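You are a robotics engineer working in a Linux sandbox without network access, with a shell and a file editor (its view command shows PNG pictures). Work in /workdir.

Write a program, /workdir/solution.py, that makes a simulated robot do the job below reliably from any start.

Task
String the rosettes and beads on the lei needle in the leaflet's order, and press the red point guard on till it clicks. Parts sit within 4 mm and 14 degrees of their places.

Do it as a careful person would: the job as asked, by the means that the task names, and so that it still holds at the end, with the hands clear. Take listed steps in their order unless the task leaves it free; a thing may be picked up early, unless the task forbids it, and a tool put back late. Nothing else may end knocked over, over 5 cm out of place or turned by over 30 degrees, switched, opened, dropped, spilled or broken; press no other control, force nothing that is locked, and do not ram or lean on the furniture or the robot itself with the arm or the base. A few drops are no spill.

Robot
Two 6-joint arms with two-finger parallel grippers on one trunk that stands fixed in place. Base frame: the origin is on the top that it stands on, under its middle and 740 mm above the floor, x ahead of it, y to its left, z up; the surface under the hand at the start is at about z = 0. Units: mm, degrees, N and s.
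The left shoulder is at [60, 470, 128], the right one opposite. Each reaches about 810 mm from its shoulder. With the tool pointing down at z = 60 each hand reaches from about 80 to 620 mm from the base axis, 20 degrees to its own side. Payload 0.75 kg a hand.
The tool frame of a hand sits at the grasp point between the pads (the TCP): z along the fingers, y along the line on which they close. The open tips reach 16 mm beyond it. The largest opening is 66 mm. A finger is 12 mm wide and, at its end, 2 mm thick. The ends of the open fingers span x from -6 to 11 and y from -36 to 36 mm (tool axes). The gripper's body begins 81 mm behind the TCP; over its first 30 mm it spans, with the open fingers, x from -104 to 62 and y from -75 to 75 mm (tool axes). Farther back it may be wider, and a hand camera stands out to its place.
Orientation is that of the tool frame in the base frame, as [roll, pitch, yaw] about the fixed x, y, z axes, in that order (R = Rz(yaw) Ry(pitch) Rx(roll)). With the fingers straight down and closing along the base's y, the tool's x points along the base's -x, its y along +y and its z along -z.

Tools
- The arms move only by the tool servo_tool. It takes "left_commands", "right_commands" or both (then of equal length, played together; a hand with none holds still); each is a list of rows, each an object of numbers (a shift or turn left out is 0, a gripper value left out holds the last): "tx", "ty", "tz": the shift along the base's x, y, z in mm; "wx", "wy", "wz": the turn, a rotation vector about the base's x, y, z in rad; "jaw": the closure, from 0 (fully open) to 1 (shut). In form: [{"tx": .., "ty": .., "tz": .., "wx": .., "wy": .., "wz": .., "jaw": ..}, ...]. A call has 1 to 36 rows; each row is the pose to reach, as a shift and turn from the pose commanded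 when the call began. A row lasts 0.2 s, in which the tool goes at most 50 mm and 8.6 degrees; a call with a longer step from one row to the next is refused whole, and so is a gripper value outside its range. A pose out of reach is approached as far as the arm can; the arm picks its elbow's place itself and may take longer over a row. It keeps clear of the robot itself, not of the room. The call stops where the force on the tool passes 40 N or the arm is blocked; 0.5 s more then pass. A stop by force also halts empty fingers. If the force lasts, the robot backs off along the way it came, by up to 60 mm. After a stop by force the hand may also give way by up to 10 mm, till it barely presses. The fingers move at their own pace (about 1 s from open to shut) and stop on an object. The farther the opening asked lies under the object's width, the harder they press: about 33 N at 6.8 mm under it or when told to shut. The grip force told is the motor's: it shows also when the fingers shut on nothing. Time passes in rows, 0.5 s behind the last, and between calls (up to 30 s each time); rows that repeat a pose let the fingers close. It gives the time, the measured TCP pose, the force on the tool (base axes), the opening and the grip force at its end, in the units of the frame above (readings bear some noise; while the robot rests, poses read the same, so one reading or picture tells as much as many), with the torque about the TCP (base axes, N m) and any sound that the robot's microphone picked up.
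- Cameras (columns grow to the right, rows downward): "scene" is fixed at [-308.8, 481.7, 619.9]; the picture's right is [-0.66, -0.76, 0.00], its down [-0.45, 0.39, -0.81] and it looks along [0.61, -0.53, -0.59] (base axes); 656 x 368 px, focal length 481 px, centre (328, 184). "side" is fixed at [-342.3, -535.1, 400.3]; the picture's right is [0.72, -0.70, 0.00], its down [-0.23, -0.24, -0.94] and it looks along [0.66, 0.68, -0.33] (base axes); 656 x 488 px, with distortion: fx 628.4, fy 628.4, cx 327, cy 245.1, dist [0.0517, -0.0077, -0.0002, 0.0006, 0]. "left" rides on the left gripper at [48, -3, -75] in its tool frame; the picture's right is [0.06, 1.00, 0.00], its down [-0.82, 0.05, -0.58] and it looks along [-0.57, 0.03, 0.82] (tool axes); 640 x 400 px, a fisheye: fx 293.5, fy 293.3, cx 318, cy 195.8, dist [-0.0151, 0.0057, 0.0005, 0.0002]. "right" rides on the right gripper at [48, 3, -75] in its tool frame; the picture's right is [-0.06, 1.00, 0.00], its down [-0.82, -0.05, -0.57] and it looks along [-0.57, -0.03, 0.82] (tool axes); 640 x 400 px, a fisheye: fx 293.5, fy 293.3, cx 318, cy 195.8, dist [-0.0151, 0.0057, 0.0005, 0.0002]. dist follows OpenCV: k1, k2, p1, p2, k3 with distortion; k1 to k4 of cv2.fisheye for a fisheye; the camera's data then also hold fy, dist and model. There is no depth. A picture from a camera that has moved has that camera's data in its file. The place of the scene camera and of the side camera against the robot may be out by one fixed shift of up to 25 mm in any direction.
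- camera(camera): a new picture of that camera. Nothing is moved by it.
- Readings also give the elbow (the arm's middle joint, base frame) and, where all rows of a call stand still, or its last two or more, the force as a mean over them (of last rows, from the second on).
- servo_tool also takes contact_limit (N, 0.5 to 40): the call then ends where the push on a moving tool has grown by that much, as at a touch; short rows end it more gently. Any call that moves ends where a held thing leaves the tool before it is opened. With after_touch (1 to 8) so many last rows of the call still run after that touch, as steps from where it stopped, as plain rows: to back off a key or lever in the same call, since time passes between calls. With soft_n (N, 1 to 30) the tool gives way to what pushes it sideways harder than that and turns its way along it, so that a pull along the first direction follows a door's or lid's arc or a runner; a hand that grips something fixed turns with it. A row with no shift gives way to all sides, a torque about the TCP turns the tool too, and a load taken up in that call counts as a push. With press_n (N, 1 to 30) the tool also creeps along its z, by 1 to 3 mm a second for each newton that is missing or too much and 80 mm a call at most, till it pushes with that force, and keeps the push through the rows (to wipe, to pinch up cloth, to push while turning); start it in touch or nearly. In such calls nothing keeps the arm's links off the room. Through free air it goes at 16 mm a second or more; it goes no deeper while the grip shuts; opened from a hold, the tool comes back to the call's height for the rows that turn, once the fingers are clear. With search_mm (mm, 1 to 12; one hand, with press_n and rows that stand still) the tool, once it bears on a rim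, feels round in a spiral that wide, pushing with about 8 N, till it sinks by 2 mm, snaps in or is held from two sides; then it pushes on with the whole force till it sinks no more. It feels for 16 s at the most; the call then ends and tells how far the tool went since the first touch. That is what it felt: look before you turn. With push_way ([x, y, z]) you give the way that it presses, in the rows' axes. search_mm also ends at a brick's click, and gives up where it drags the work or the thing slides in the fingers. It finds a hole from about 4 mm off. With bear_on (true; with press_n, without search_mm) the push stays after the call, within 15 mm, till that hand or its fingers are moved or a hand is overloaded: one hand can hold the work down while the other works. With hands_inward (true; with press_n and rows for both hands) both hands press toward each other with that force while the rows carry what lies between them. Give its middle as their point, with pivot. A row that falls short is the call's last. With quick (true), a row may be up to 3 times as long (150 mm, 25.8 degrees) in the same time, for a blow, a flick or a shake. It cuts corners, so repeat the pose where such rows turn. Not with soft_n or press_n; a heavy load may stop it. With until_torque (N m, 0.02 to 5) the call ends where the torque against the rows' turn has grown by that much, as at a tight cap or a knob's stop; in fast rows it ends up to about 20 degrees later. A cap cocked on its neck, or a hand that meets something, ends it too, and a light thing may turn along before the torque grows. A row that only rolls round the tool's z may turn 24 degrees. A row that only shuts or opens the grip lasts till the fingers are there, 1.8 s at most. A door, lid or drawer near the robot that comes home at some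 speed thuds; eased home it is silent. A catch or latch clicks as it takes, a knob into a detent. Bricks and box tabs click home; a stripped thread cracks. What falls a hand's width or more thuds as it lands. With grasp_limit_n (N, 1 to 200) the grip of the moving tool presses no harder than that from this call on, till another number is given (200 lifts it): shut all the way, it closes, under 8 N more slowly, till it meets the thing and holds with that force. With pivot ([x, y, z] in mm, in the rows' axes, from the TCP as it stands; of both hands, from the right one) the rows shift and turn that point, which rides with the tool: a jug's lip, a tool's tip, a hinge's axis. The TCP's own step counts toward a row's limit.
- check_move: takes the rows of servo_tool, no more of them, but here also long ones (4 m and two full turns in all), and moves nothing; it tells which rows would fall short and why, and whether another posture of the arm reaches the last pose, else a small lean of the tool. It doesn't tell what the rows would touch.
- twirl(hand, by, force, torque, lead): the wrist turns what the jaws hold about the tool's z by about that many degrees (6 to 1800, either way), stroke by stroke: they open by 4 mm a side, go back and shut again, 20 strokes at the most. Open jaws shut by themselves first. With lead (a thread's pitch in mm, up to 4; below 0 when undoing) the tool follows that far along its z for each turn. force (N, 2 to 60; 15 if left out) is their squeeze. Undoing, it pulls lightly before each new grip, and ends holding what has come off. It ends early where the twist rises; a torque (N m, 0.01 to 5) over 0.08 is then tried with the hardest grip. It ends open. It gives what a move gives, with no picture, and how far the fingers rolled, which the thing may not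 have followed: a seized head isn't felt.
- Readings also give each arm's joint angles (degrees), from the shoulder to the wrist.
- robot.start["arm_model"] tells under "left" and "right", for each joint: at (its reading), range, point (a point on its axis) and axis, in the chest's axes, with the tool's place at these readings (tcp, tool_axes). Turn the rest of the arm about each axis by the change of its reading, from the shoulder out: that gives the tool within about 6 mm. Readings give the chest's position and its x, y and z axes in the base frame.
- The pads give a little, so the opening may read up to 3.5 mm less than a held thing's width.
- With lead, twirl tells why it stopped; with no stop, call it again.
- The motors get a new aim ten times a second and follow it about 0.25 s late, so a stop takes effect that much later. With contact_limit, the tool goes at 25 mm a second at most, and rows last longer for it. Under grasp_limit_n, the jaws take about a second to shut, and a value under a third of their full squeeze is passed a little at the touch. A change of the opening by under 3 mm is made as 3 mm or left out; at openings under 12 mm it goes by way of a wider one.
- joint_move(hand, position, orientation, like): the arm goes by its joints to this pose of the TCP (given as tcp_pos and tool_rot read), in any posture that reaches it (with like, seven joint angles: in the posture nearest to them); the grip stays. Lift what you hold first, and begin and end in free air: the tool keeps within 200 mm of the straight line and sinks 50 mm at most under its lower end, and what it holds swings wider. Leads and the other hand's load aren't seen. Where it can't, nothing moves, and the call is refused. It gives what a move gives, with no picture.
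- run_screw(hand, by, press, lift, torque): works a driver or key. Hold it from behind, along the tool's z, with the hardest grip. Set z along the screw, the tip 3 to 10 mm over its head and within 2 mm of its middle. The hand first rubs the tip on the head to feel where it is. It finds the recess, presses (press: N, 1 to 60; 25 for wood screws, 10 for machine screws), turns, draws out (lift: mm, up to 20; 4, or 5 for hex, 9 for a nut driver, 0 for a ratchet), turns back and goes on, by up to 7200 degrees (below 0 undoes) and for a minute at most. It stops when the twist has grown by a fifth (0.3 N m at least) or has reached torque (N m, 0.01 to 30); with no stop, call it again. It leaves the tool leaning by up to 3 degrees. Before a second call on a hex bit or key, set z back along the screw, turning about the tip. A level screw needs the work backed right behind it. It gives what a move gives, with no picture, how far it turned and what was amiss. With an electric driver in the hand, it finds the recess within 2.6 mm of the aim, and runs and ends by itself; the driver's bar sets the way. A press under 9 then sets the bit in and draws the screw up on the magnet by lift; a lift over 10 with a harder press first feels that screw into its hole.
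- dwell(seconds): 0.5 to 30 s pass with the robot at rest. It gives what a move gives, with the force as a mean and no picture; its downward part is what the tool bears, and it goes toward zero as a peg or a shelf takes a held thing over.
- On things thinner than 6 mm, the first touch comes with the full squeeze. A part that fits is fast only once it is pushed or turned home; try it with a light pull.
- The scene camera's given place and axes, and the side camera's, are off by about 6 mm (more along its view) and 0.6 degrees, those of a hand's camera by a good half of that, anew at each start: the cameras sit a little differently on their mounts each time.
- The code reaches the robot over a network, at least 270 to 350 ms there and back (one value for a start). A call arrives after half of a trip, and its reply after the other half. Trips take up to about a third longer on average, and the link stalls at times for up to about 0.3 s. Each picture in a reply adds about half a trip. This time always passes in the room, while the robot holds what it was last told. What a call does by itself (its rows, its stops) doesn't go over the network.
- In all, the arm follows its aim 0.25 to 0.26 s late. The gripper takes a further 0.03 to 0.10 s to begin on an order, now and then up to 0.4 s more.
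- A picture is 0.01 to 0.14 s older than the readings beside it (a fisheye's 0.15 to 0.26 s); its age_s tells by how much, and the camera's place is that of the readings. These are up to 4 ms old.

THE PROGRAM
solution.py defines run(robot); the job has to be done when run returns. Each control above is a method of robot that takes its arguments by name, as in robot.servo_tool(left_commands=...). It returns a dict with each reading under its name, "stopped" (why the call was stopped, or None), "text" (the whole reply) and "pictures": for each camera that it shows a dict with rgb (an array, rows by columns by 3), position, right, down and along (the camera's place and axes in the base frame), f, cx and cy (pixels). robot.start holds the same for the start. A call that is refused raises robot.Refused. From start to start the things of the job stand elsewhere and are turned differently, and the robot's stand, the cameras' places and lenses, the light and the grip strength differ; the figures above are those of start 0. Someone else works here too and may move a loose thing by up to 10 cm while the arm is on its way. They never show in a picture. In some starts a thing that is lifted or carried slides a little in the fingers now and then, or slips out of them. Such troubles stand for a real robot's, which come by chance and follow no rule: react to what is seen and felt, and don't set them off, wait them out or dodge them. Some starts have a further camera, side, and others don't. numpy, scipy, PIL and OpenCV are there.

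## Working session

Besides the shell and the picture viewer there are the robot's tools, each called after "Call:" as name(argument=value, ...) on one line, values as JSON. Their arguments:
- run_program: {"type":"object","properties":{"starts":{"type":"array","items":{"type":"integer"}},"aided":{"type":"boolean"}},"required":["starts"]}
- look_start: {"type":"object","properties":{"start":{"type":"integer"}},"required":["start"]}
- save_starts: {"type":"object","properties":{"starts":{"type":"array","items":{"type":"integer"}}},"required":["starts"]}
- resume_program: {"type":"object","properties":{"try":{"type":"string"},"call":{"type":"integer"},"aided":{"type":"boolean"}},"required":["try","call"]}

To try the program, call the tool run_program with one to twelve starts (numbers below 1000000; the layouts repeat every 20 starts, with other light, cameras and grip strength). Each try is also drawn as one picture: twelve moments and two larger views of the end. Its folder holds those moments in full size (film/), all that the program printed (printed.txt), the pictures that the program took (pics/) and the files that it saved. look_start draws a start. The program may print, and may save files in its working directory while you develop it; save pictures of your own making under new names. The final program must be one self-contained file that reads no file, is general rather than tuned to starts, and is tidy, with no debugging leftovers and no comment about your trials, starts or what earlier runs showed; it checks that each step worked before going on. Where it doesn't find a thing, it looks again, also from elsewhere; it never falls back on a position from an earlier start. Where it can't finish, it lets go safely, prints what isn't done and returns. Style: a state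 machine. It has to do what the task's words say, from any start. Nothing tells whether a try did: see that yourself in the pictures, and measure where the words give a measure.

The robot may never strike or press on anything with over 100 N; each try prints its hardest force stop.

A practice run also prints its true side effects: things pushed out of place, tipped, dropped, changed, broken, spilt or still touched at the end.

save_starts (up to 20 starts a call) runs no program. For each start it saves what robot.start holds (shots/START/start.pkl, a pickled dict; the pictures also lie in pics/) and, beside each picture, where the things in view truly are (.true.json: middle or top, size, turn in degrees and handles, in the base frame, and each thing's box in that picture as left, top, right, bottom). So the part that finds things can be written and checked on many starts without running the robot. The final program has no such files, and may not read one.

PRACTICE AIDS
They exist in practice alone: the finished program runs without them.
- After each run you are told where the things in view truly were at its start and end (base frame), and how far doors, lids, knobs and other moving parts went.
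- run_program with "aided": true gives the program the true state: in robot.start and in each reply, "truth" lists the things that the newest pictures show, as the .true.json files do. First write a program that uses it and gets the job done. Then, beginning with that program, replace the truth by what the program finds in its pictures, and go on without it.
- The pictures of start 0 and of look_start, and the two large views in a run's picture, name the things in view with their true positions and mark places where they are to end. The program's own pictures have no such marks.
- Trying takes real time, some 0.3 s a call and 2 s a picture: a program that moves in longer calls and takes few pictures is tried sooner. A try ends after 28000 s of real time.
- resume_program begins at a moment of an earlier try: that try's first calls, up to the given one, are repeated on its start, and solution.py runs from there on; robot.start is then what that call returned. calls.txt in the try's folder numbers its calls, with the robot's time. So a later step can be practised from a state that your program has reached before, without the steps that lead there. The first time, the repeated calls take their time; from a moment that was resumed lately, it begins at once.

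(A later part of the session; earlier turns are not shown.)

```bash
cd /workdir; sed -n '/sight_needle/,$p' runs/024_start0/out.txt | cut -c1-190 | grep -v "^\[.*choose" | head -50
```

```text
[35] sight_needle 0 
    stations [(np.float64(105.0), array([209.54,  51.4 ,  21.97]), {30.0: array([209.97,  49.74, 197.  ]), 58.0: array([209.91,  50.64, 197.  ])}), (np.float64(-30.0), array([210.43,  53.21,
[75] inspect 0 point guard left h-120 l30 u30.0 [317. 136.  18.]
    inspect v[34, 35] point guard: d[1.2 1.3 0.2] tilt 89 fit 0.29 n[60, 60] m[0, 0] s0.98 | err [-0.6  3.5  2.1] true [319. 134.  16.] tilt 90
[81] inspect 0 point guard left h50 l-31 u58.0 [318. 138.  18.]
    inspect v[36, 37] point guard: d[-3.8 -4.4  1.8] tilt 50 fit 1.09 n[56, 56] m[0, 0] s0.99 | err [-4.4 -0.9  3.9] true [319. 134.  16.] tilt 90
[86] inspect 0 point guard left h-133 l8 u58.0 [315. 133.  20.]
    inspect v[38, 39] point guard: NONE ('1.54', [46, 60])
    inspect v[38, 39] point guard: d[-1.   0.6  6.1] tilt 86 fit 0.19 n[60, 60] m[0, 0] s0.98 | err [0.1 3.7 4.1] true [319. 134.  16.] tilt 90
[91] inspect 0 point guard left h50 l-28 u58.0 [319. 138.  20.]
    inspect v[40, 41] point guard: d[-5.9 -5.9 -0.2] tilt 91 fit 0.83 n[60, 60] m[0, 0] s0.99 | err [-5.8 -2.2  3.9] true [319. 134.  16.] tilt 90
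[96] inspect 0 point guard left h-130 l-15 uNone [313. 132.  20.]
    inspect v[42, 43] point guard: d[6.5 6.3 0.4] tilt 91 fit 0.16 n[60, 60] m[0, 0] s0.98 | err [0.7 4.1 4.3] true [319. 134.  16.] tilt 90
    take v[44] point guard: d[ 0.1  0.3 -0.1] tilt 92 fit 0.20 n[60] m[0] s0.99 | err [0.8 4.4 4.2] true [319. 134.  16.] tilt 90
    lower calls 103-117 short 0.0 start [-6.  5. 35.] lag 1>3 entry 1.03 after 1.03 end [-0.2  0.9 -0.8] Fz 0.5 rot 0.9
    width 13.1 squeeze 19.5 held [ 1.37 -0.   11.25] wanted [ 1.34  0.   13.49]
[121] lay_down 0 
    lower calls 122-132 short 5.8 start [-1.  6. 49.] lag -0>7 entry 0.44 after 0.44 end [-0.2 -0.1  5.8] Fz 9.5 rot 1.1
[135] inspect 0 point guard left h60 l-35 u58.0 [317. 124.  16.]
    inspect v[45, 46] point guard: d[-2.3 -4.7  4.4] tilt 88 fit 0.22 n[60, 60] m[0, 0] s0.98 | err [-2.2  0.7  4.4] true [317. 119.  16.] tilt 90
    take v[47] point guard: d[ 0.4 -0.1 -0.5] tilt 87 fit 0.14 n[60] m[0] s0.98 | err [-1.9  0.6  3.9] true [317. 119.  16.] tilt 90
    lower calls 142-150 short 0.0 start [-3.  3. 31.] lag -4>1 entry 1.88 after 2.15 end [-2.   0.7 -0. ] Fz 0.6 rot 2.1
    width 13.0 squeeze 19.4 held [ 2.95  0.   12.57] wanted [ 2.66  0.   13.61]
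    watch_stand v[48] needle stand: d[-0.2 -0.4  0.2] tilt 0 fit 0.13 n[50] m[0] s0.99 | err [0.2 2.8] true [210.  50. 103.] tilt 0
[156] thread 0 
    check_hold v[49] point guard: d[-0.4  0.1 -0.6] tilt 4 fit 0.16 n[31] m[0] s0.99 | err [-2.4  3.1  0.6] true [212.  53. 244.] tilt 5
    lower calls 158-172 short 1.7 start [ 2.  4. 46.] lag 1>10 entry 1.28 after 1.28 end [ 0.7 -0.4  1.7] Fz 6.3 rot 0.9
    check_hold v[50] point guard: d[ 0.2 -0.1 -0.3] tilt 2 fit 0.17 n[31] m[0] s0.99 | err [-2.8  2.3  0.8] true [211.  50. 199.] tilt 3
    watch_stand v[51] needle stand: d[-0.3 -0.5  0.2] tilt 0 fit 0.05 n[44] m[0] s0.99 | err [0.1 2.7] true [210.  50. 103.] tilt 0
    on_needle v[51] point guard: d[ 0.2 -1.8 -0.3] tilt 1 fit 0.07 n[60] m[0] s0.99 | err [-3.1  1.8 -0.3] true [210.  50. 199.] tilt 0
>>> The point guard is on the needle.
[179] press 1 
    press v[52, 53] point guard: d[-1.   0.8  3.3] tilt 1 fit 0.33 n[60, 60] m[0, 0] s0.98 | err [-0.6  4.   3.3] true [210.  50. 199.] tilt 0
    call 200 heard snap stopped None w 0.0 F [ 1.4 -1.4 16.5] at [208.88  54.1  227.47]
    lower calls 185-200 short 11.7 start [ 0.  2. 41.] lag -3>17 entry 1.16 after 1.16 end [-0.1 -0.5 11.7] Fz 16.5 rot 2.5
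[201] finish 1 
>>> The lei is strung and the point guard has clicked on.
real time 560 cpu 18
```

```bash
cd /workdir && for s in 7 8 12 16 18; do echo == $s; grep ">>>" runs/024_start$s/out.txt | cut -c1-130 | uniq -c | head -30; done
```

```text
== 7
      1 >>> Setback: the right hand has no clear way to [ 157. -366.   55.].
      1 >>> Setback: the right hand has no clear way to [ 158. -367.   55.].
      1 >>> Setback: no hand can get at the green bead.
      1 >>> The green bead is on the needle.
      1 >>> Setback: the point guard has moved.
      1 >>> Setback: the point guard is no longer where it was.
      2 >>> Setback: no hand can get at the point guard.
      1 >>> Setback: the right arm was stopped in row 19 (right hand): the held thing left the tool; the commanded pose is now the measure
      1 >>> The point guard has slipped out of the fingers.
      8 >>> Setback: no hand can get at the point guard.
      1 >>> Not done: stringing point guard; pressing the point guard home.
== 8
      1 >>> The purple bead is on the needle.
      1 >>> The point guard is on the needle.
      1 >>> The lei is strung and the point guard has clicked on.
== 12
      1 >>> Setback: no hand can get at the green bead.
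      1 >>> The green bead is on the needle.
      1 >>> Setback: the point guard is no longer where it was.
      2 >>> Setback: the point guard does not go over the needle's point.
      1 >>> Setback: the right arm was stopped in row 10 (right hand): the held thing left the tool; the commanded pose is now the measure
      1 >>> The point guard has slipped out of the fingers.
      2 >>> Setback: the point guard looks different each time.
      1 >>> The point guard is on the needle.
      1 >>> The lei is strung and the point guard has clicked on.
== 16
      1 >>> The point guard is on the needle.
      1 >>> The lei is strung and the point guard has clicked on.
== 18
      1 >>> Setback: the green bead does not go over the needle's point.
      1 >>> The green bead is on the needle.
      1 >>> Setback: the point guard has moved.
     12 >>> Setback: the point guard looks different each time.
      1 >>> Not done: stringing point guard; pressing the point guard home.
```

```bash
cd /workdir && cat > tools/log.sh <<'E'
#!/bin/bash
# log.sh run from-pattern n
sed -n "/$2/,\$p" runs/$1/out.txt | grep -v "^\[[0-9]*\] \(choose\|recover\)\|watch_stand\|stations\|things" | sed 's/point guard/guard/; s/ bead//; s/ rosette//; s/  */ /g; s/; the commanded pose is now the measured one//; s/lower calls/lower/; s/\[ /[/g; s/ \]/]/g; s/\.\([] ]\)/\1/g' | cut -c1-170 | head -${3:-60}
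E
chmod +x tools/log.sh; tools/log.sh 024_start7 "choose 0" 110
```

```text
[72] inspect 0 green right h-165 l30 u30.0 [150 -367 9]
 inspect v[34, 35] green: d[1.9 0.7 1.2] tilt 51 fit 0.20 n[60, 60] m[1, 1] s0.98 | err [3.3 2.7 0.8] true [149 -369 9] tilt 132
[78] inspect 0 green right h3 l-21 u30.0 [152 -366 10]
 OOR ["right hand out of reach, approached as far as the arm can: row 2 (row 2: the arm would meet the robot's body; short by 17.0 mm and 0.0 degrees)"] [30 -19 140 9 81 
 OOR ["right hand out of reach, approached as far as the arm can: row 1 (row 1: the arm would meet the robot's body; short by 7.0 mm and 2.0 degrees)"] [30 -19 140 9 81 -
 inspect v[36, 37] green: d[-3.2 -0.2 1] tilt 47 fit 0.30 n[60, 60] m[1, 1] s0.99 | err [0.1 2.5 1.8] true [149 -369 9] tilt 132
[85] inspect 0 green right h-177 l30 uNone [149 -367 11]
 inspect v[38, 39] green: d[3.5 -0.1 -0.7] tilt 49 fit 0.16 n[60, 60] m[1, 1] s0.98 | err [3.6 2.4 1.1] true [149 -369 9] tilt 132
 OOR ["right hand out of reach, approached as far as the arm can: row 2 (row 2: the arm would meet the robot's body; short by 15.0 mm and 1.0 degrees)"] [29 -6 140 12 77 
 width 32.8 squeeze 0.1 held None wanted [-1.3 0 12.09]
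>>> Setback: the right hand has no clear way to [157 -366 55].
[92] inspect 0 green right h2 l-19 u30.0 [153 -367 10]
 OOR ["right hand out of reach, approached as far as the arm can: row 2 (row 2: the arm would meet the robot's body; short by 20.0 mm and 0.0 degrees)"] [31 -20 142 8 78 
 OOR ["right hand out of reach, approached as far as the arm can: row 1 (row 1: the arm would meet the robot's body; short by 13.0 mm and 2.0 degrees)"] [31 -20 142 8 78 
 inspect v[40, 41] green: d[-4.4 -0 -0.3] tilt 49 fit 0.43 n[60, 60] m[1, 1] s1.00 | err [-0.8 2.4 0.8] true [149 -369 9] tilt 132
[99] inspect 0 green right h178 l30 uNone [148 -367 10]
 inspect v[42, 43] green: d[4.5 -0.1 0.1] tilt 50 fit 0.28 n[60, 60] m[1, 1] s0.98 | err [3.7 2.2 1] true [149 -369 9] tilt 132
 OOR ["right hand out of reach, approached as far as the arm can: row 2 (row 2: the arm would meet the robot's body; short by 14.0 mm and 1.0 degrees)"] [28 -7 140 12 77 
 width 32.8 squeeze 0.2 held None wanted [-1.3 0 12.09]
>>> Setback: the right hand has no clear way to [158 -367 55].
[106] inspect 0 green right h3 l-20 u30.0 [153 -367 10]
 OOR ["right hand out of reach, approached as far as the arm can: row 2 (row 2: the arm would meet the robot's body; short by 17.0 mm and 0.0 degrees)"] [30 -20 142 8 78 
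 OOR ["right hand out of reach, approached as far as the arm can: row 1 (row 1: the arm would meet the robot's body; short by 15.0 mm and 1.0 degrees)"] [30 -20 142 8 78 
 inspect v[44, 45] green: d[-4.4 0.2 0.3] tilt 48 fit 0.18 n[60, 60] m[1, 1] s0.99 | err [-0.7 2.4 1.2] true [149 -369 9] tilt 132
>>> Setback: no hand can get at the green.
[114] search 0 
[123] inspect 0 green left h-90 l30 u30.0 [368 43 18]
 inspect v[50, 51] green: d[-0 -0.4 -2.3] tilt 2 fit 0.16 n[60, 60] m[1, 1] s0.98 | err [-5.3 4.9 -0.5] true [373 38 16] tilt 0
 take v[52] green: d[-0.1 0.6 -0.3] tilt 2 fit 0.10 n[60] m[1] s0.98 | err [-5.4 5.5 -0.9] true [373 38 16] tilt 0
 lower 130-146 short 0.0 start [-1 9 36] lag 2>6 entry 3.80 after 3.80 end [1.4 -0.4 -0.4] Fz 1.4 rot 1.8
 width 16.4 squeeze 20.4 held [-2.01 0 12.65] wanted [-2.7 0 13.59]
[152] thread 0 
 check_hold v[54] green: d[-0.2 0.3 0.2] tilt 13 fit 0.10 n[40] m[1] s1.00 | err [-3 5.2 -0.6] true [259 -48 245] tilt 11
 lower 154-169 short 3.7 start [-3 3 56] lag -1>2 entry 0.89 after 1.04 end [-1 0.2 3.7] Fz 2.4 rot 2.1
 check_hold v[55] green: d[0 -0 0.1] tilt 12 fit 0.09 n[41] m[1] s1.00 | err [-3 5.7 -0.5] true [261 -50 233] tilt 11
 lower 171-183 short 2.5 start [-0 2 44] lag 1>3 entry 1.78 after 1.78 end [-1 0.5 2.5] Fz 5.2 rot 1.9
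 check_hold v[56] green: d[-0 -0 -0] tilt 9 fit 0.12 n[40] m[1] s1.00 | err [-2.6 4.5 -0.7] true [260 -50 192] tilt 11
 call 186 heard thud stopped None w 32.8 F [0.6 0.6 1.4] at [258.67 -41.68 202.26]
 on_needle v[57] green: d[-0.2 -0.3 0.9] tilt 5 fit 0.48 n[60] m[1] s1.01 | err [-3.9 4.7 0.9] true [261 -50 42] tilt 0
>>> The green is on the needle.
[189] inspect 1 guard right h-30 l30 u30.0 [332 -210 18]
 inspect v[58, 59] guard: d[0.3 1.5 -2.3] tilt 87 fit 0.23 n[60, 60] m[0, 0] s0.99 | err [-1.8 5.7 0.1] true [334 -214 16] tilt 90
[195] inspect 1 guard right h-128 l0 uNone [332 -208 16]
 inspect v[60, 61] guard: d[2.5 0.8 1.8] tilt 77 fit 0.42 n[60, 60] m[0, 0] s0.99 | err [0.7 6.5 1.9] true [334 -214 16] tilt 90
 take v[62] guard: d[0.2 0.1 -0] tilt 79 fit 0.42 n[60] m[0] s0.99 | err [0.9 6.7 1.9] true [334 -214 16] tilt 90
 lower 202-212 short 0.0 start [-1 -1 36] lag 2>0 entry 0.57 after 0.57 end [0.1 -0.3 -0.2] Fz 1.4 rot 1.0
 width 13.2 squeeze 19.1 held [-0.62 0 11.26] wanted [0 0 12.4]
[216] lay_down 1 
 lower 217-228 short 1.8 start [-3 -1 43] lag -7>4 entry 1.12 after 1.12 end [0.1 -0.4 1.8] Fz 14.7 rot 1.0
[231] inspect 1 guard right h60 l-20 u58.0 [328 -224 16]
 inspect v[63, 64] guard: d[-2.2 -6 4.4] tilt 18 fit 0.67 n[60, 60] m[0, 0] s0.98 | err [-2.5 1.6 4.4] true [328 -232 16] tilt 90
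[236] inspect 1 guard right h-45 l30 u30.0 [325 -230 20]
 inspect v[65, 66] guard: d[1.1 4.3 -4.6] tilt 83 fit 0.23 n[60, 60] m[0, 0] s0.99 | err [-1.4 5.9 -0.3] true [328 -232 16] tilt 90
[242] inspect 1 guard right h61 l-25 u58.0 [327 -226 16]
 inspect v[67, 68] guard: d[-2.4 -6.2 2.8] tilt 91 fit 0.73 n[60, 60] m[0, 0] s0.98 | err [-3.8 -0.3 2.6] true [328 -232 16] tilt 90
[247] inspect 1 guard right h-120 l-33 u58.0 [324 -232 19]
 inspect v[69, 70] guard: d[4.9 7.1 0.2] tilt 88 fit 0.20 n[57, 56] m[0, 0] s0.98 | err [1 6.9 2.8] true [328 -232 16] tilt 90
[252] inspect 1 guard right h60 l-30 u58.0 [329 -225 19]
 inspect v[71, 72] guard: d[-4 -5.8 1.3] tilt 15 fit 0.93 n[60, 60] m[0, 0] s0.97 | err [-3 1.1 4.1] true [328 -232 16] tilt 90
[257] inspect 1 guard right h-15 l30 u30.0 [325 -231 20]
 inspect v[73, 74] guard: d[2 4.2 -5.7] tilt 66 fit 0.39 n[60, 60] m[0, 0] s1.00 | err [-1 5.2 -1.6] true [328 -232 16] tilt 90
[263] inspect 1 guard right h68 l-8 u58.0 [327 -227 14]
 inspect v[75, 76] guard: d[-0.2 -1.8 4.1] tilt 87 fit 0.19 n[60, 60] m[0, 0] s0.98 | err [-1.2 3.4 2.5] true [328 -232 16] tilt 90
[268] inspect 1 guard right h-120 l15 uNone [327 -229 19]
 inspect v[77, 78] guard: d[1.7 3 -1.4] tilt 86 fit 0.09 n[60, 60] m[0, 0] s0.98 | err [0.5 6.4 1.2] true [328 -232 16] tilt 90
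 take v[79] guard: NONE None
 width 28.8 squeeze 0.1 held None wanted [-1.34 0 13.49]
>>> Setback: the guard has moved.
[276] inspect 1 guard right h-120 l0 uNone [328 -226 17]
 inspect v[80, 81] guard: NONE None
>>> Setback: the guard is no longer where it was.
[281] search 1 
[287] inspect 1 guard right h15 l30 u30.0 [307 -161 16]
 inspect v[85, 86] guard: d[-1.2 1.5 0.3] tilt 83 fit 0.24 n[60, 60] m[0, 0] s0.98 | err [-2.9 4.2 0.1] true [309 -164 16] tilt 90
>>> Setback: no hand can get at the guard.
[294] search 1 
[301] inspect 1 guard right h15 l30 u30.0 [307 -162 15]
 inspect v[90, 91] guard: d[-1.3 2.1 1.3] tilt 93 fit 0.21 n[60, 60] m[0, 0] s0.99 | err [-3.1 4.3 0.6] true [309 -164 16] tilt 90
>>> Setback: no hand can get at the guard.
[308] search 1 
[321] inspect 1 guard right h15 l30 u30.0 [307 -161 17]
 inspect v[98, 99] guard: d[-1.7 0.8 0.7] tilt 93 fit 0.25 n[60, 60] m[0, 0] s0.98 | err [-3.4 4 1.7] true [309 -164 16] tilt 90
[327] inspect 1 guard right h126 l30 uNone [306 -160 18]
 inspect v[100, 101] guard: d[2.6 -0.9 0.4] tilt 93 fit 0.13 n[60, 60] m[0, 0] s0.98 | err [-0.8 3.1 2.1] true [309 -164 16] tilt 90
 take v[102] guard: d[-0.2 0.2 -0.2] tilt 95 fit 0.26 n[60] m[0] s0.98 | err [-1 3.3 1.9] true [309 -164 16] tilt 90
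 lower 334-344 short 0.0 start [1 -5 25] lag -9>-0 entry 0.74 after 0.80 end [-0.8 -0.1 -0.1] Fz 1.4 rot 0.9
 width 12.6 squeeze 17.3 held [-3.52 0 13.11] wanted [-2.7 0 13.59]
[348] lay_down 1 
 lower 349-360 short 3.9 start [-2 -5 45] lag -4>5 entry 0.63 after 0.63 end [-0 0.6 3.9] Fz 10.0 rot 0.8
[363] inspect 1 guard right h150 l-36 u58.0 [328 -153 16]
 inspect v[103, 104] guard: d[6.3 -0.3 0.8] tilt 40 fit 0.99 n[60, 53] m[0, 0] s0.98 | err [5.1 1.5 0.8] true [329 -155 16] tilt 90
[368] inspect 1 guard right h-58 l-10 u30.0 [334 -153 17]
 inspect v[105, 106] guard: NONE ('1.46', [51, 48])
 inspect v[105, 106] guard: d[-0.4 -2.6 5] tilt 77 fit 0.55 n[60, 60] m[0, 0] s0.99 | err [-2 6.3 3] true [329 -155 16] tilt 90
[373] inspect 1 guard right h154 l-19 u58.0 [327 -149 19]
 inspect v[107, 108] guard: d[5 -4 0] tilt 94 fit 0.87 n[60, 60] m[0, 0] s0.98 | err [3 2.3 3.1] true [329 -155 16] tilt 90
[378] inspect 1 guard right h-30 l-36 u58.0 [332 -153 19]
 inspect v[109, 110] guard: d[-5.6 3.2 1.1] tilt 91 fit 0.12 n[60, 60] m[0, 0] s0.97 | err [-2.5 5.5 4.2] true [329 -155 16] tilt 90
[383] inspect 1 guard right h150 l-33 u58.0 [326 -149 20]
 inspect v[111, 112] guard: d[4.8 -3.1 -1.8] tilt 44 fit 0.98 n[58, 60] m[0, 0] s0.97 | err [2.2 2.4 2.4] true [329 -155 16] tilt 90
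[389] inspect 1 guard right h-37 l-14 u30.0 [331 -153 18]
 inspect v[113, 114] guard: d[-4.4 3.5 0.5] tilt 69 fit 0.96 n[59, 60] m[0, 0] s1.00 | err [-2.1 5.9 2.9] true [329 -155 16] tilt 90
[394] inspect 1 guard right h156 l-11 u58.0 [327 -149 19]
 inspect v[115, 116] guard: d[3.7 -2.3 1.7] tilt 40 fit 1.04 n[57, 60] m[0, 0] s0.97 | err [1.6 3.6 4.6] true [329 -155 16] tilt 90
[399] inspect 1 guard right h-28 l18 u58.0 [331 -151 21]
 inspect v[117, 118] guard: d[-5 2.4 -2.8] tilt 87 fit 0.13 n[60, 60] m[0, 0] s0.98 | err [-3.4 5.9 1.9] true [329 -155 16] tilt 90
[404] inspect 1 guard right h150 l15 uNone [326 -149 18]
 inspect v[119, 120] guard: d[3.3 -1.8 1.2] tilt 86 fit 0.09 n[60, 60] m[0, 0] s0.98 | err [-0.2 4.1 3] true [329 -155 16] tilt 90
 take v[121] guard: d[0 -0 -0.4] tilt 85 fit 0.13 n[60] m[0] s0.97 | err [-0.1 4.1 2.6] true [329 -155 16] tilt 90
 lower 411-421 short 0.0 start [1 -4 25] lag -10>-3 entry 1.51 after 1.51 end [-1.5 -0.1 -1.3] Fz 1.2 rot 1.5
```

```bash
cd /workdir && tools/log.sh 024_start12 "choose 0" 400 | grep -v "inspect v\|OOR\|take v" | head -75
```

```text
[73] inspect 0 green right h-180 l30 u30.0 [145 -264 11]
>>> Setback: no hand can get at the green.
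[79] search 0 
[87] inspect 0 green right h-180 l30 u30.0 [145 -263 12]
[91] inspect 0 green right h179 l-35 u58.0 [146 -265 10]
[95] inspect 0 green right h0 l-17 u58.0 [146 -266 11]
 lower 102-113 short 0.1 start [-4 -6 44] lag 10>11 entry 1.58 after 1.58 end [0.9 0.4 0.1] Fz 0.0 rot 1.7
 width 16.5 squeeze 23.7 held [-0.59 0 10.89] wanted [0.11 0 11.89]
[120] thread 0 
 check_hold v[48] green: d[-0.3 -0 -0.5] tilt 13 fit 0.33 n[39] m[1] s0.98 | err [-0.4 3 -1.4] true [258 47 243] tilt 170
 lower 122-138 short 0.6 start [-2 -5 53] lag -2>8 entry 0.82 after 0.85 end [0.7 0.4 0.6] Fz 3.3 rot 1.8
 check_hold v[49] green: d[0.1 0.1 -0.3] tilt 13 fit 0.36 n[38] m[1] s0.99 | err [-1 2.1 -1.9] true [261 53 191] tilt 171
 call 141 heard thud stopped None w 32.7 F [-0.4 -0.6 -0.1] at [260.61 47.02 193.49]
 on_needle v[50] green: d[-1 0.2 -0.9] tilt 5 fit 0.49 n[60] m[1] s0.99 | err [-1.8 1.9 -0.9] true [260 51 42] tilt 180
>>> The green is on the needle.
[145] inspect 1 guard right h90 l30 u30.0 [415 -165 18]
>>> Setback: the guard is no longer where it was.
[150] search 1 
[154] inspect 1 guard right h-30 l30 u30.0 [389 -208 19]
[159] inspect 1 guard right h-134 l-15 uNone [390 -208 13]
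 lower 166-178 short 0.5 start [-4 -1 43] lag 9>9 entry 0.93 after 0.93 end [0.1 0.4 0.5] Fz 1.3 rot 1.2
 width 13.2 squeeze 19.6 held [1.33 -0 13.12] wanted [1.34 0 13.49]
[181] lay_down 1 
 lower 182-194 short 2.6 start [-2 -2 50] lag -0>12 entry 0.76 after 0.76 end [0.6 -0.4 2.6] Fz 11.7 rot 1.6
[196] inspect 1 guard right h60 l-36 u58.0 [366 -198 16]
[201] inspect 1 guard right h-120 l-32 u58.0 [363 -204 18]
[206] inspect 1 guard right h60 l-33 u58.0 [367 -198 18]
[211] inspect 1 guard right h-121 l-31 u58.0 [363 -205 17]
[216] inspect 1 guard right h60 l-33 u58.0 [367 -198 18]
[221] inspect 1 guard right h-120 l-32 u58.0 [363 -204 17]
[226] inspect 1 guard right h-121 l0 uNone [367 -198 18]
 lower 232-243 short 0.1 start [-4 -1 40] lag 5>7 entry 0.61 after 0.74 end [0.3 -0.6 0.1] Fz 1.6 rot 1.7
 width 13.2 squeeze 20.5 held [-0.97 0 11.69] wanted [0 0 12.4]
[246] lay_down 1 
 lower 247-259 short 1.6 start [-5 -6 45] lag -5>9 entry 1.35 after 1.35 end [1 1 1.6] Fz 8.9 rot 1.8
[261] inspect 1 guard right h90 l-36 u58.0 [366 -198 16]
[266] inspect 1 guard right h-92 l-30 u58.0 [365 -205 17]
[271] inspect 1 guard right h90 l-29 u58.0 [365 -197 17]
[276] inspect 1 guard right h-93 l11 u58.0 [365 -204 16]
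 lower 283-296 short 0.4 start [-6 -4 35] lag 1>6 entry 0.83 after 0.83 end [0.4 0 0.4] Fz 0.6 rot 2.0
 width 13.0 squeeze 15.8 held [-2.76 0 13.43] wanted [-2.09 0 13.67]
[302] thread 1 
 check_hold v[85] guard: d[-0.6 -0.1 0.6] tilt 14 fit 0.87 n[31] m[0] s1.00 | err [-1.3 2.8 1.2] true [257 46 240] tilt 123
 lower 304-317 short 8.0 start [-2 -6 43] lag -4>12 entry 1.43 after 1.43 end [-0.9 1.1 8] Fz 5.8 rot 0.9
 check_hold v[86] guard: d[-0 0 0] tilt 16 fit 1.02 n[31] m[0] s0.99 | err [-1.2 3.1 0.2] true [259 53 234] tilt 117
 lower 320-337 short 7.7 start [0 1 36] lag -13>7 entry 1.77 after 1.77 end [0.8 1.6 7.7] Fz 4.4 rot 1.7
 check_hold v[87] guard: d[-0.5 -0.2 -0] tilt 18 fit 0.85 n[29] m[0] s1.00 | err [-1.9 3.6 0.5] true [257 52 235] tilt 115
 lower 340-353 short 7.3 start [-3 0 38] lag -13>10 entry 2.51 after 2.51 end [2.3 0.9 7.3] Fz 6.5 rot 2.1
>>> Setback: the guard does not go over the needle's point.
[358] thread 1 
 check_hold v[89] guard: d[0.2 0.1 -0] tilt 5 fit 0.87 n[31] m[0] s0.99 | err [-1.3 3.3 1] true [258 50 245] tilt 124
 lower 360-378 short 7.2 start [-1 -1 48] lag 2>13 entry 1.56 after 1.56 end [-0.8 1.3 7.2] Fz 6.2 rot 1.2
 check_hold v[90] guard: d[0.8 0.4 0.1] tilt 12 fit 0.83 n[32] m[0] s1.00 | err [-0.8 3.1 -0.4] true [256 51 235] tilt 117
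 lower 381-396 short 6.9 start [-6 -2 36] lag -12>11 entry 1.42 after 1.42 end [0.8 1.2 6.9] Fz 6.3 rot 1.8
 check_hold v[91] guard: d[-0.2 -0.2 0.3] tilt 10 fit 0.94 n[33] m[0] s1.01 | err [-0.6 4.1 -0.7] true [259 52 235] tilt 114
 lower 399-414 short 7.3 start [-1 3 36] lag -15>12 entry 1.27 after 1.27 end [0.5 0.9 7.3] Fz 3.7 rot 1.4
>>> Setback: the guard does not go over the needle's point.
[419] thread 1 
 call 420 heard thud stopped stopped in row 10 (right hand): the held thing left the tool w 0.0 F [0 0.7 0.2] at [260.36 42.16 254.63]
>>> Setback: the right arm was stopped in row 10 (right hand): the held thing left the tool.
>>> The guard has slipped out of the fingers.
[421] search 1 
[427] inspect 1 guard right h90 l30 u30.0 [227 -52 15]
[431] inspect 1 guard right h-106 l-15 uNone [228 -53 17]
 lower 438-449 short 0.0 start [-2 -2 38] lag 4>9 entry 0.98 after 1.08 end [1 -0.5 -0.4] Fz 1.0 rot 2.0
 width 13.2 squeeze 19.3 held [0.58 0 12.37] wanted [1.34 0 13.49]
[452] lay_down 1 
 lower 453-465 short 2.3 start [-2 1 60] lag 11>12 entry 0.56 after 0.56 end [-0.2 0.3 2.3] Fz 10.4 rot 1.9
[467] inspect 1 guard right h30 l-34 u58.0 [259 -91 16]
[472] inspect 1 guard right h-149 l-31 u58.0 [254 -97 17]
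[477] inspect 1 guard right h30 l-33 u58.0 [261 -93 16]
[482] inspect 1 guard right h-152 l-15 u30.0 [255 -96 16]
[487] inspect 1 guard right h30 l-35 u58.0 [261 -93 16]
[492] inspect 1 guard right h-149 l-33 u58.0 [255 -97 17]
[497] inspect 1 guard right h23 l7 u58.0 [260 -94 16]
```

```bash
cd /workdir && tools/log.sh 024_start18 "choose 0" 48
```

```text
[74] inspect 0 green right h-180 l30 u30.0 [99 -247 11]
 inspect v[34, 35] green: d[1.1 -0.5 -1.4] tilt 101 fit 0.19 n[60, 60] m[0, 0] s0.96 | err [2.6 -1.9 0.4] true [98 -246 9] tilt 82
[80] inspect 0 green right h-178 l-21 u58.0 [101 -248 9]
 inspect v[36, 37] green: d[-0.4 -0.4 1.3] tilt 81 fit 0.43 n[60, 60] m[1, 1] s0.99 | err [2.2 -2.2 1.7] true [98 -246 9] tilt 82
 take v[38] green: d[0.3 0.2 0.3] tilt 83 fit 0.71 n[60] m[1] s0.99 | err [2.5 -2.1 2] true [98 -246 9] tilt 82
 lower 86-96 short 0.0 start [-0 -2 41] lag 7>9 entry 0.75 after 0.97 end [-0.9 -0.2 -0.1] Fz 1.5 rot 1.2
 width 16.6 squeeze 22.4 held [-0.13 0 11.6] wanted [0.71 0 12.1]
[102] thread 0 
 check_hold v[40] green: d[0.6 0.1 -0.4] tilt 9 fit 0.33 n[37] m[1] s0.98 | err [-1.9 -2.4 0.1] true [212 -3 242] tilt 6
 lower 104-117 short 14.4 start [1 -5 53] lag -2>12 entry 0.76 after 0.76 end [0.5 0.2 14.4] Fz 9.4 rot 1.2
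 check_hold v[41] green: d[0.1 0.2 -0.5] tilt 10 fit 0.32 n[37] m[1] s0.99 | err [-1.7 -1.6 -0.9] true [211 -1 232] tilt 5
 lower 120-133 short 13.8 start [-0 -2 42] lag -11>12 entry 0.81 after 0.81 end [0.4 0.5 13.8] Fz 9.7 rot 1.2
 check_hold v[42] green: d[0.2 0.1 -0.3] tilt 9 fit 0.30 n[37] m[1] s0.99 | err [-1.6 -2.1 -1.9] true [211 -1 233] tilt 5
 lower 136-148 short 13.5 start [-2 -2 42] lag -12>11 entry 0.81 after 0.81 end [0.4 0.7 13.5] Fz 7.7 rot 1.1
>>> Setback: the green does not go over the needle's point.
[153] thread 0 
 check_hold v[44] green: d[-0.1 0.4 0.1] tilt 8 fit 0.41 n[37] m[1] s1.00 | err [-1.2 -1.1 -1.4] true [212 -4 245] tilt 2
 lower 155-173 short 0.5 start [3 -4 55] lag -1>6 entry 1.47 after 1.47 end [0.6 -0 0.5] Fz 2.1 rot 2.0
 check_hold v[45] green: d[0.1 -0.2 -0.2] tilt 9 fit 0.30 n[37] m[1] s0.99 | err [-0.4 -1.3 -0.8] true [209 0 190] tilt 3
 call 176 heard thud stopped None w 32.6 F [0.3 0 0.5] at [197.78 -6.87 194.82]
 on_needle v[46] green: d[0.8 -0.2 0.4] tilt 6 fit 0.67 n[60] m[1] s1.00 | err [-1.7 -1.8 0.4] true [210 0 42] tilt 0
>>> The green is on the needle.
[180] inspect 1 guard right h-15 l30 u30.0 [272 -130 17]
 inspect v[47, 48] guard: d[-3.3 0.1 -1.1] tilt 83 fit 0.13 n[60, 60] m[0, 0] s0.97 | err [-1.6 0.2 0] true [270 -130 16] tilt 90
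[184] inspect 1 guard right h144 l-25 u58.0 [268 -130 16]
 inspect v[49, 50] guard: d[5.8 -3.6 1.1] tilt 91 fit 0.68 n[60, 60] m[0, 0] s0.98 | err [4.3 -3.4 1.2] true [270 -130 16] tilt 90
[190] inspect 1 guard right h-37 l-33 u58.0 [274 -133 17]
 inspect v[51, 52] guard: d[-5.1 4.8 0.1] tilt 90 fit 0.12 n[60, 60] m[0, 0] s0.97 | err [-0.9 1.5 1.3] true [270 -130 16] tilt 90
[195] inspect 1 guard right h142 l-32 u58.0 [269 -129 17]
 inspect v[53, 54] guard: d[4.5 -4.5 -1.3] tilt 48 fit 1.02 n[57, 56] m[0, 0] s0.99 | err [3.7 -3.1 0] true [270 -130 16] tilt 90
[200] inspect 1 guard right h-37 l10 u58.0 [274 -133 16]
 inspect v[55, 56] guard: NONE ('1.34', [60, 52])
 inspect v[55, 56] guard: d[-0.7 -0 2.2] tilt 86 fit 0.16 n[60, 60] m[0, 0] s0.98 | err [-1 0.9 0.2] true [270 -130 16] tilt 90
[205] inspect 1 guard right h142 l-28 u58.0 [269 -129 16]
 inspect v[57, 58] guard: d[5.2 -4.4 1.1] tilt 91 fit 0.65 n[60, 60] m[0, 0] s0.98 | err [4.3 -3.5 1.3] true [270 -130 16] tilt 90
[210] inspect 1 guard right h-38 l-33 u58.0 [274 -133 17]
 inspect v[59, 60] guard: NONE ('1.34', [57, 56])
 inspect v[59, 60] guard: d[1.2 -2.7 3.9] tilt 91 fit 0.14 n[60, 60] m[0, 0] s0.97 | err [-0.6 1.1 1.9] true [270 -130 16] tilt 90
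[215] inspect 1 guard right h142 l30 uNone [269 -129 18]
 inspect v[61, 62] guard: d[2.1 -1.9 -1.7] tilt 92 fit 0.12 n[60, 60] m[0, 0] s0.98 | err [1.5 -0.8 0.2] true [270 -130 16] tilt 90
 take v[63] guard: d[0.2 -0 -0.2] tilt 89 fit 0.21 n[60] m[0] s0.99 | err [1.7 -0.9 -0] true [270 -130 16] tilt 90
 lower 222-231 short 0.0 start [0 -3 32] lag -2>3 entry 1.90 after 1.90 end [-1.7 -0.8 -0.4] Fz -0.6 rot 0.9
 width 13.1 squeeze 18.8 held [-2.33 0 12.83] wanted [-2.7 0 13.59]
[234] lay_down 1 
 lower 235-249 short 1.2 start [-2 -1 49] lag -1>11 entry 0.82 after 0.82 end [0.6 0.5 1.2] Fz 12.3 rot 0.9
[251] inspect 1 guard right h120 l-30 u58.0 [282 -143 16]
 inspect v[64, 65] guard: d[3.2 -2.6 0.4] tilt 51 fit 1.09 n[56, 58] m[0, 0] s0.99 | err [2.8 -3.8 0.4] true [282 -142 16] tilt 90
[255] inspect 1 guard right h-65 l-21 u30.0 [285 -146 16]
```

```bash
cd /workdir && ls && wc -l src/*.py dev/*.py tools/* && cat src/a_geom.py src/b_view.py
```

```text
dev
pics
runs
shots
solution.py
src
start0
tools
view
    183 src/a_geom.py
    148 src/b_view.py
     84 src/c_room.py
    178 src/d_arm.py
    148 src/e_survey.py
    183 src/f_parts.py
     86 src/g_plan.py
    465 src/h_job.py
     21 dev/exp1.py
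     21 dev/exp2.py
     18 dev/exp3.py
     64 dev/gather.py
     12 dev/part.py
     82 dev/rec.py
     16 dev/res.py
     22 dev/survey.py
      0 tools/__pycache__
      6 tools/build.py
     38 tools/calfit.py
     11 tools/calfit2.py
     51 tools/calib.py
     17 tools/crops.py
     26 tools/data.py
     58 tools/dev_arm.py
     47 tools/lib.py
      3 tools/log.sh
     18 tools/mont.py
     40 tools/probe2.py
     37 tools/probe_base.py
   1475 tools/sol.py
     10 tools/summ.py
     24 tools/truepose.py
   3592 totalwc: tools/__pycache__: Is a directory
```

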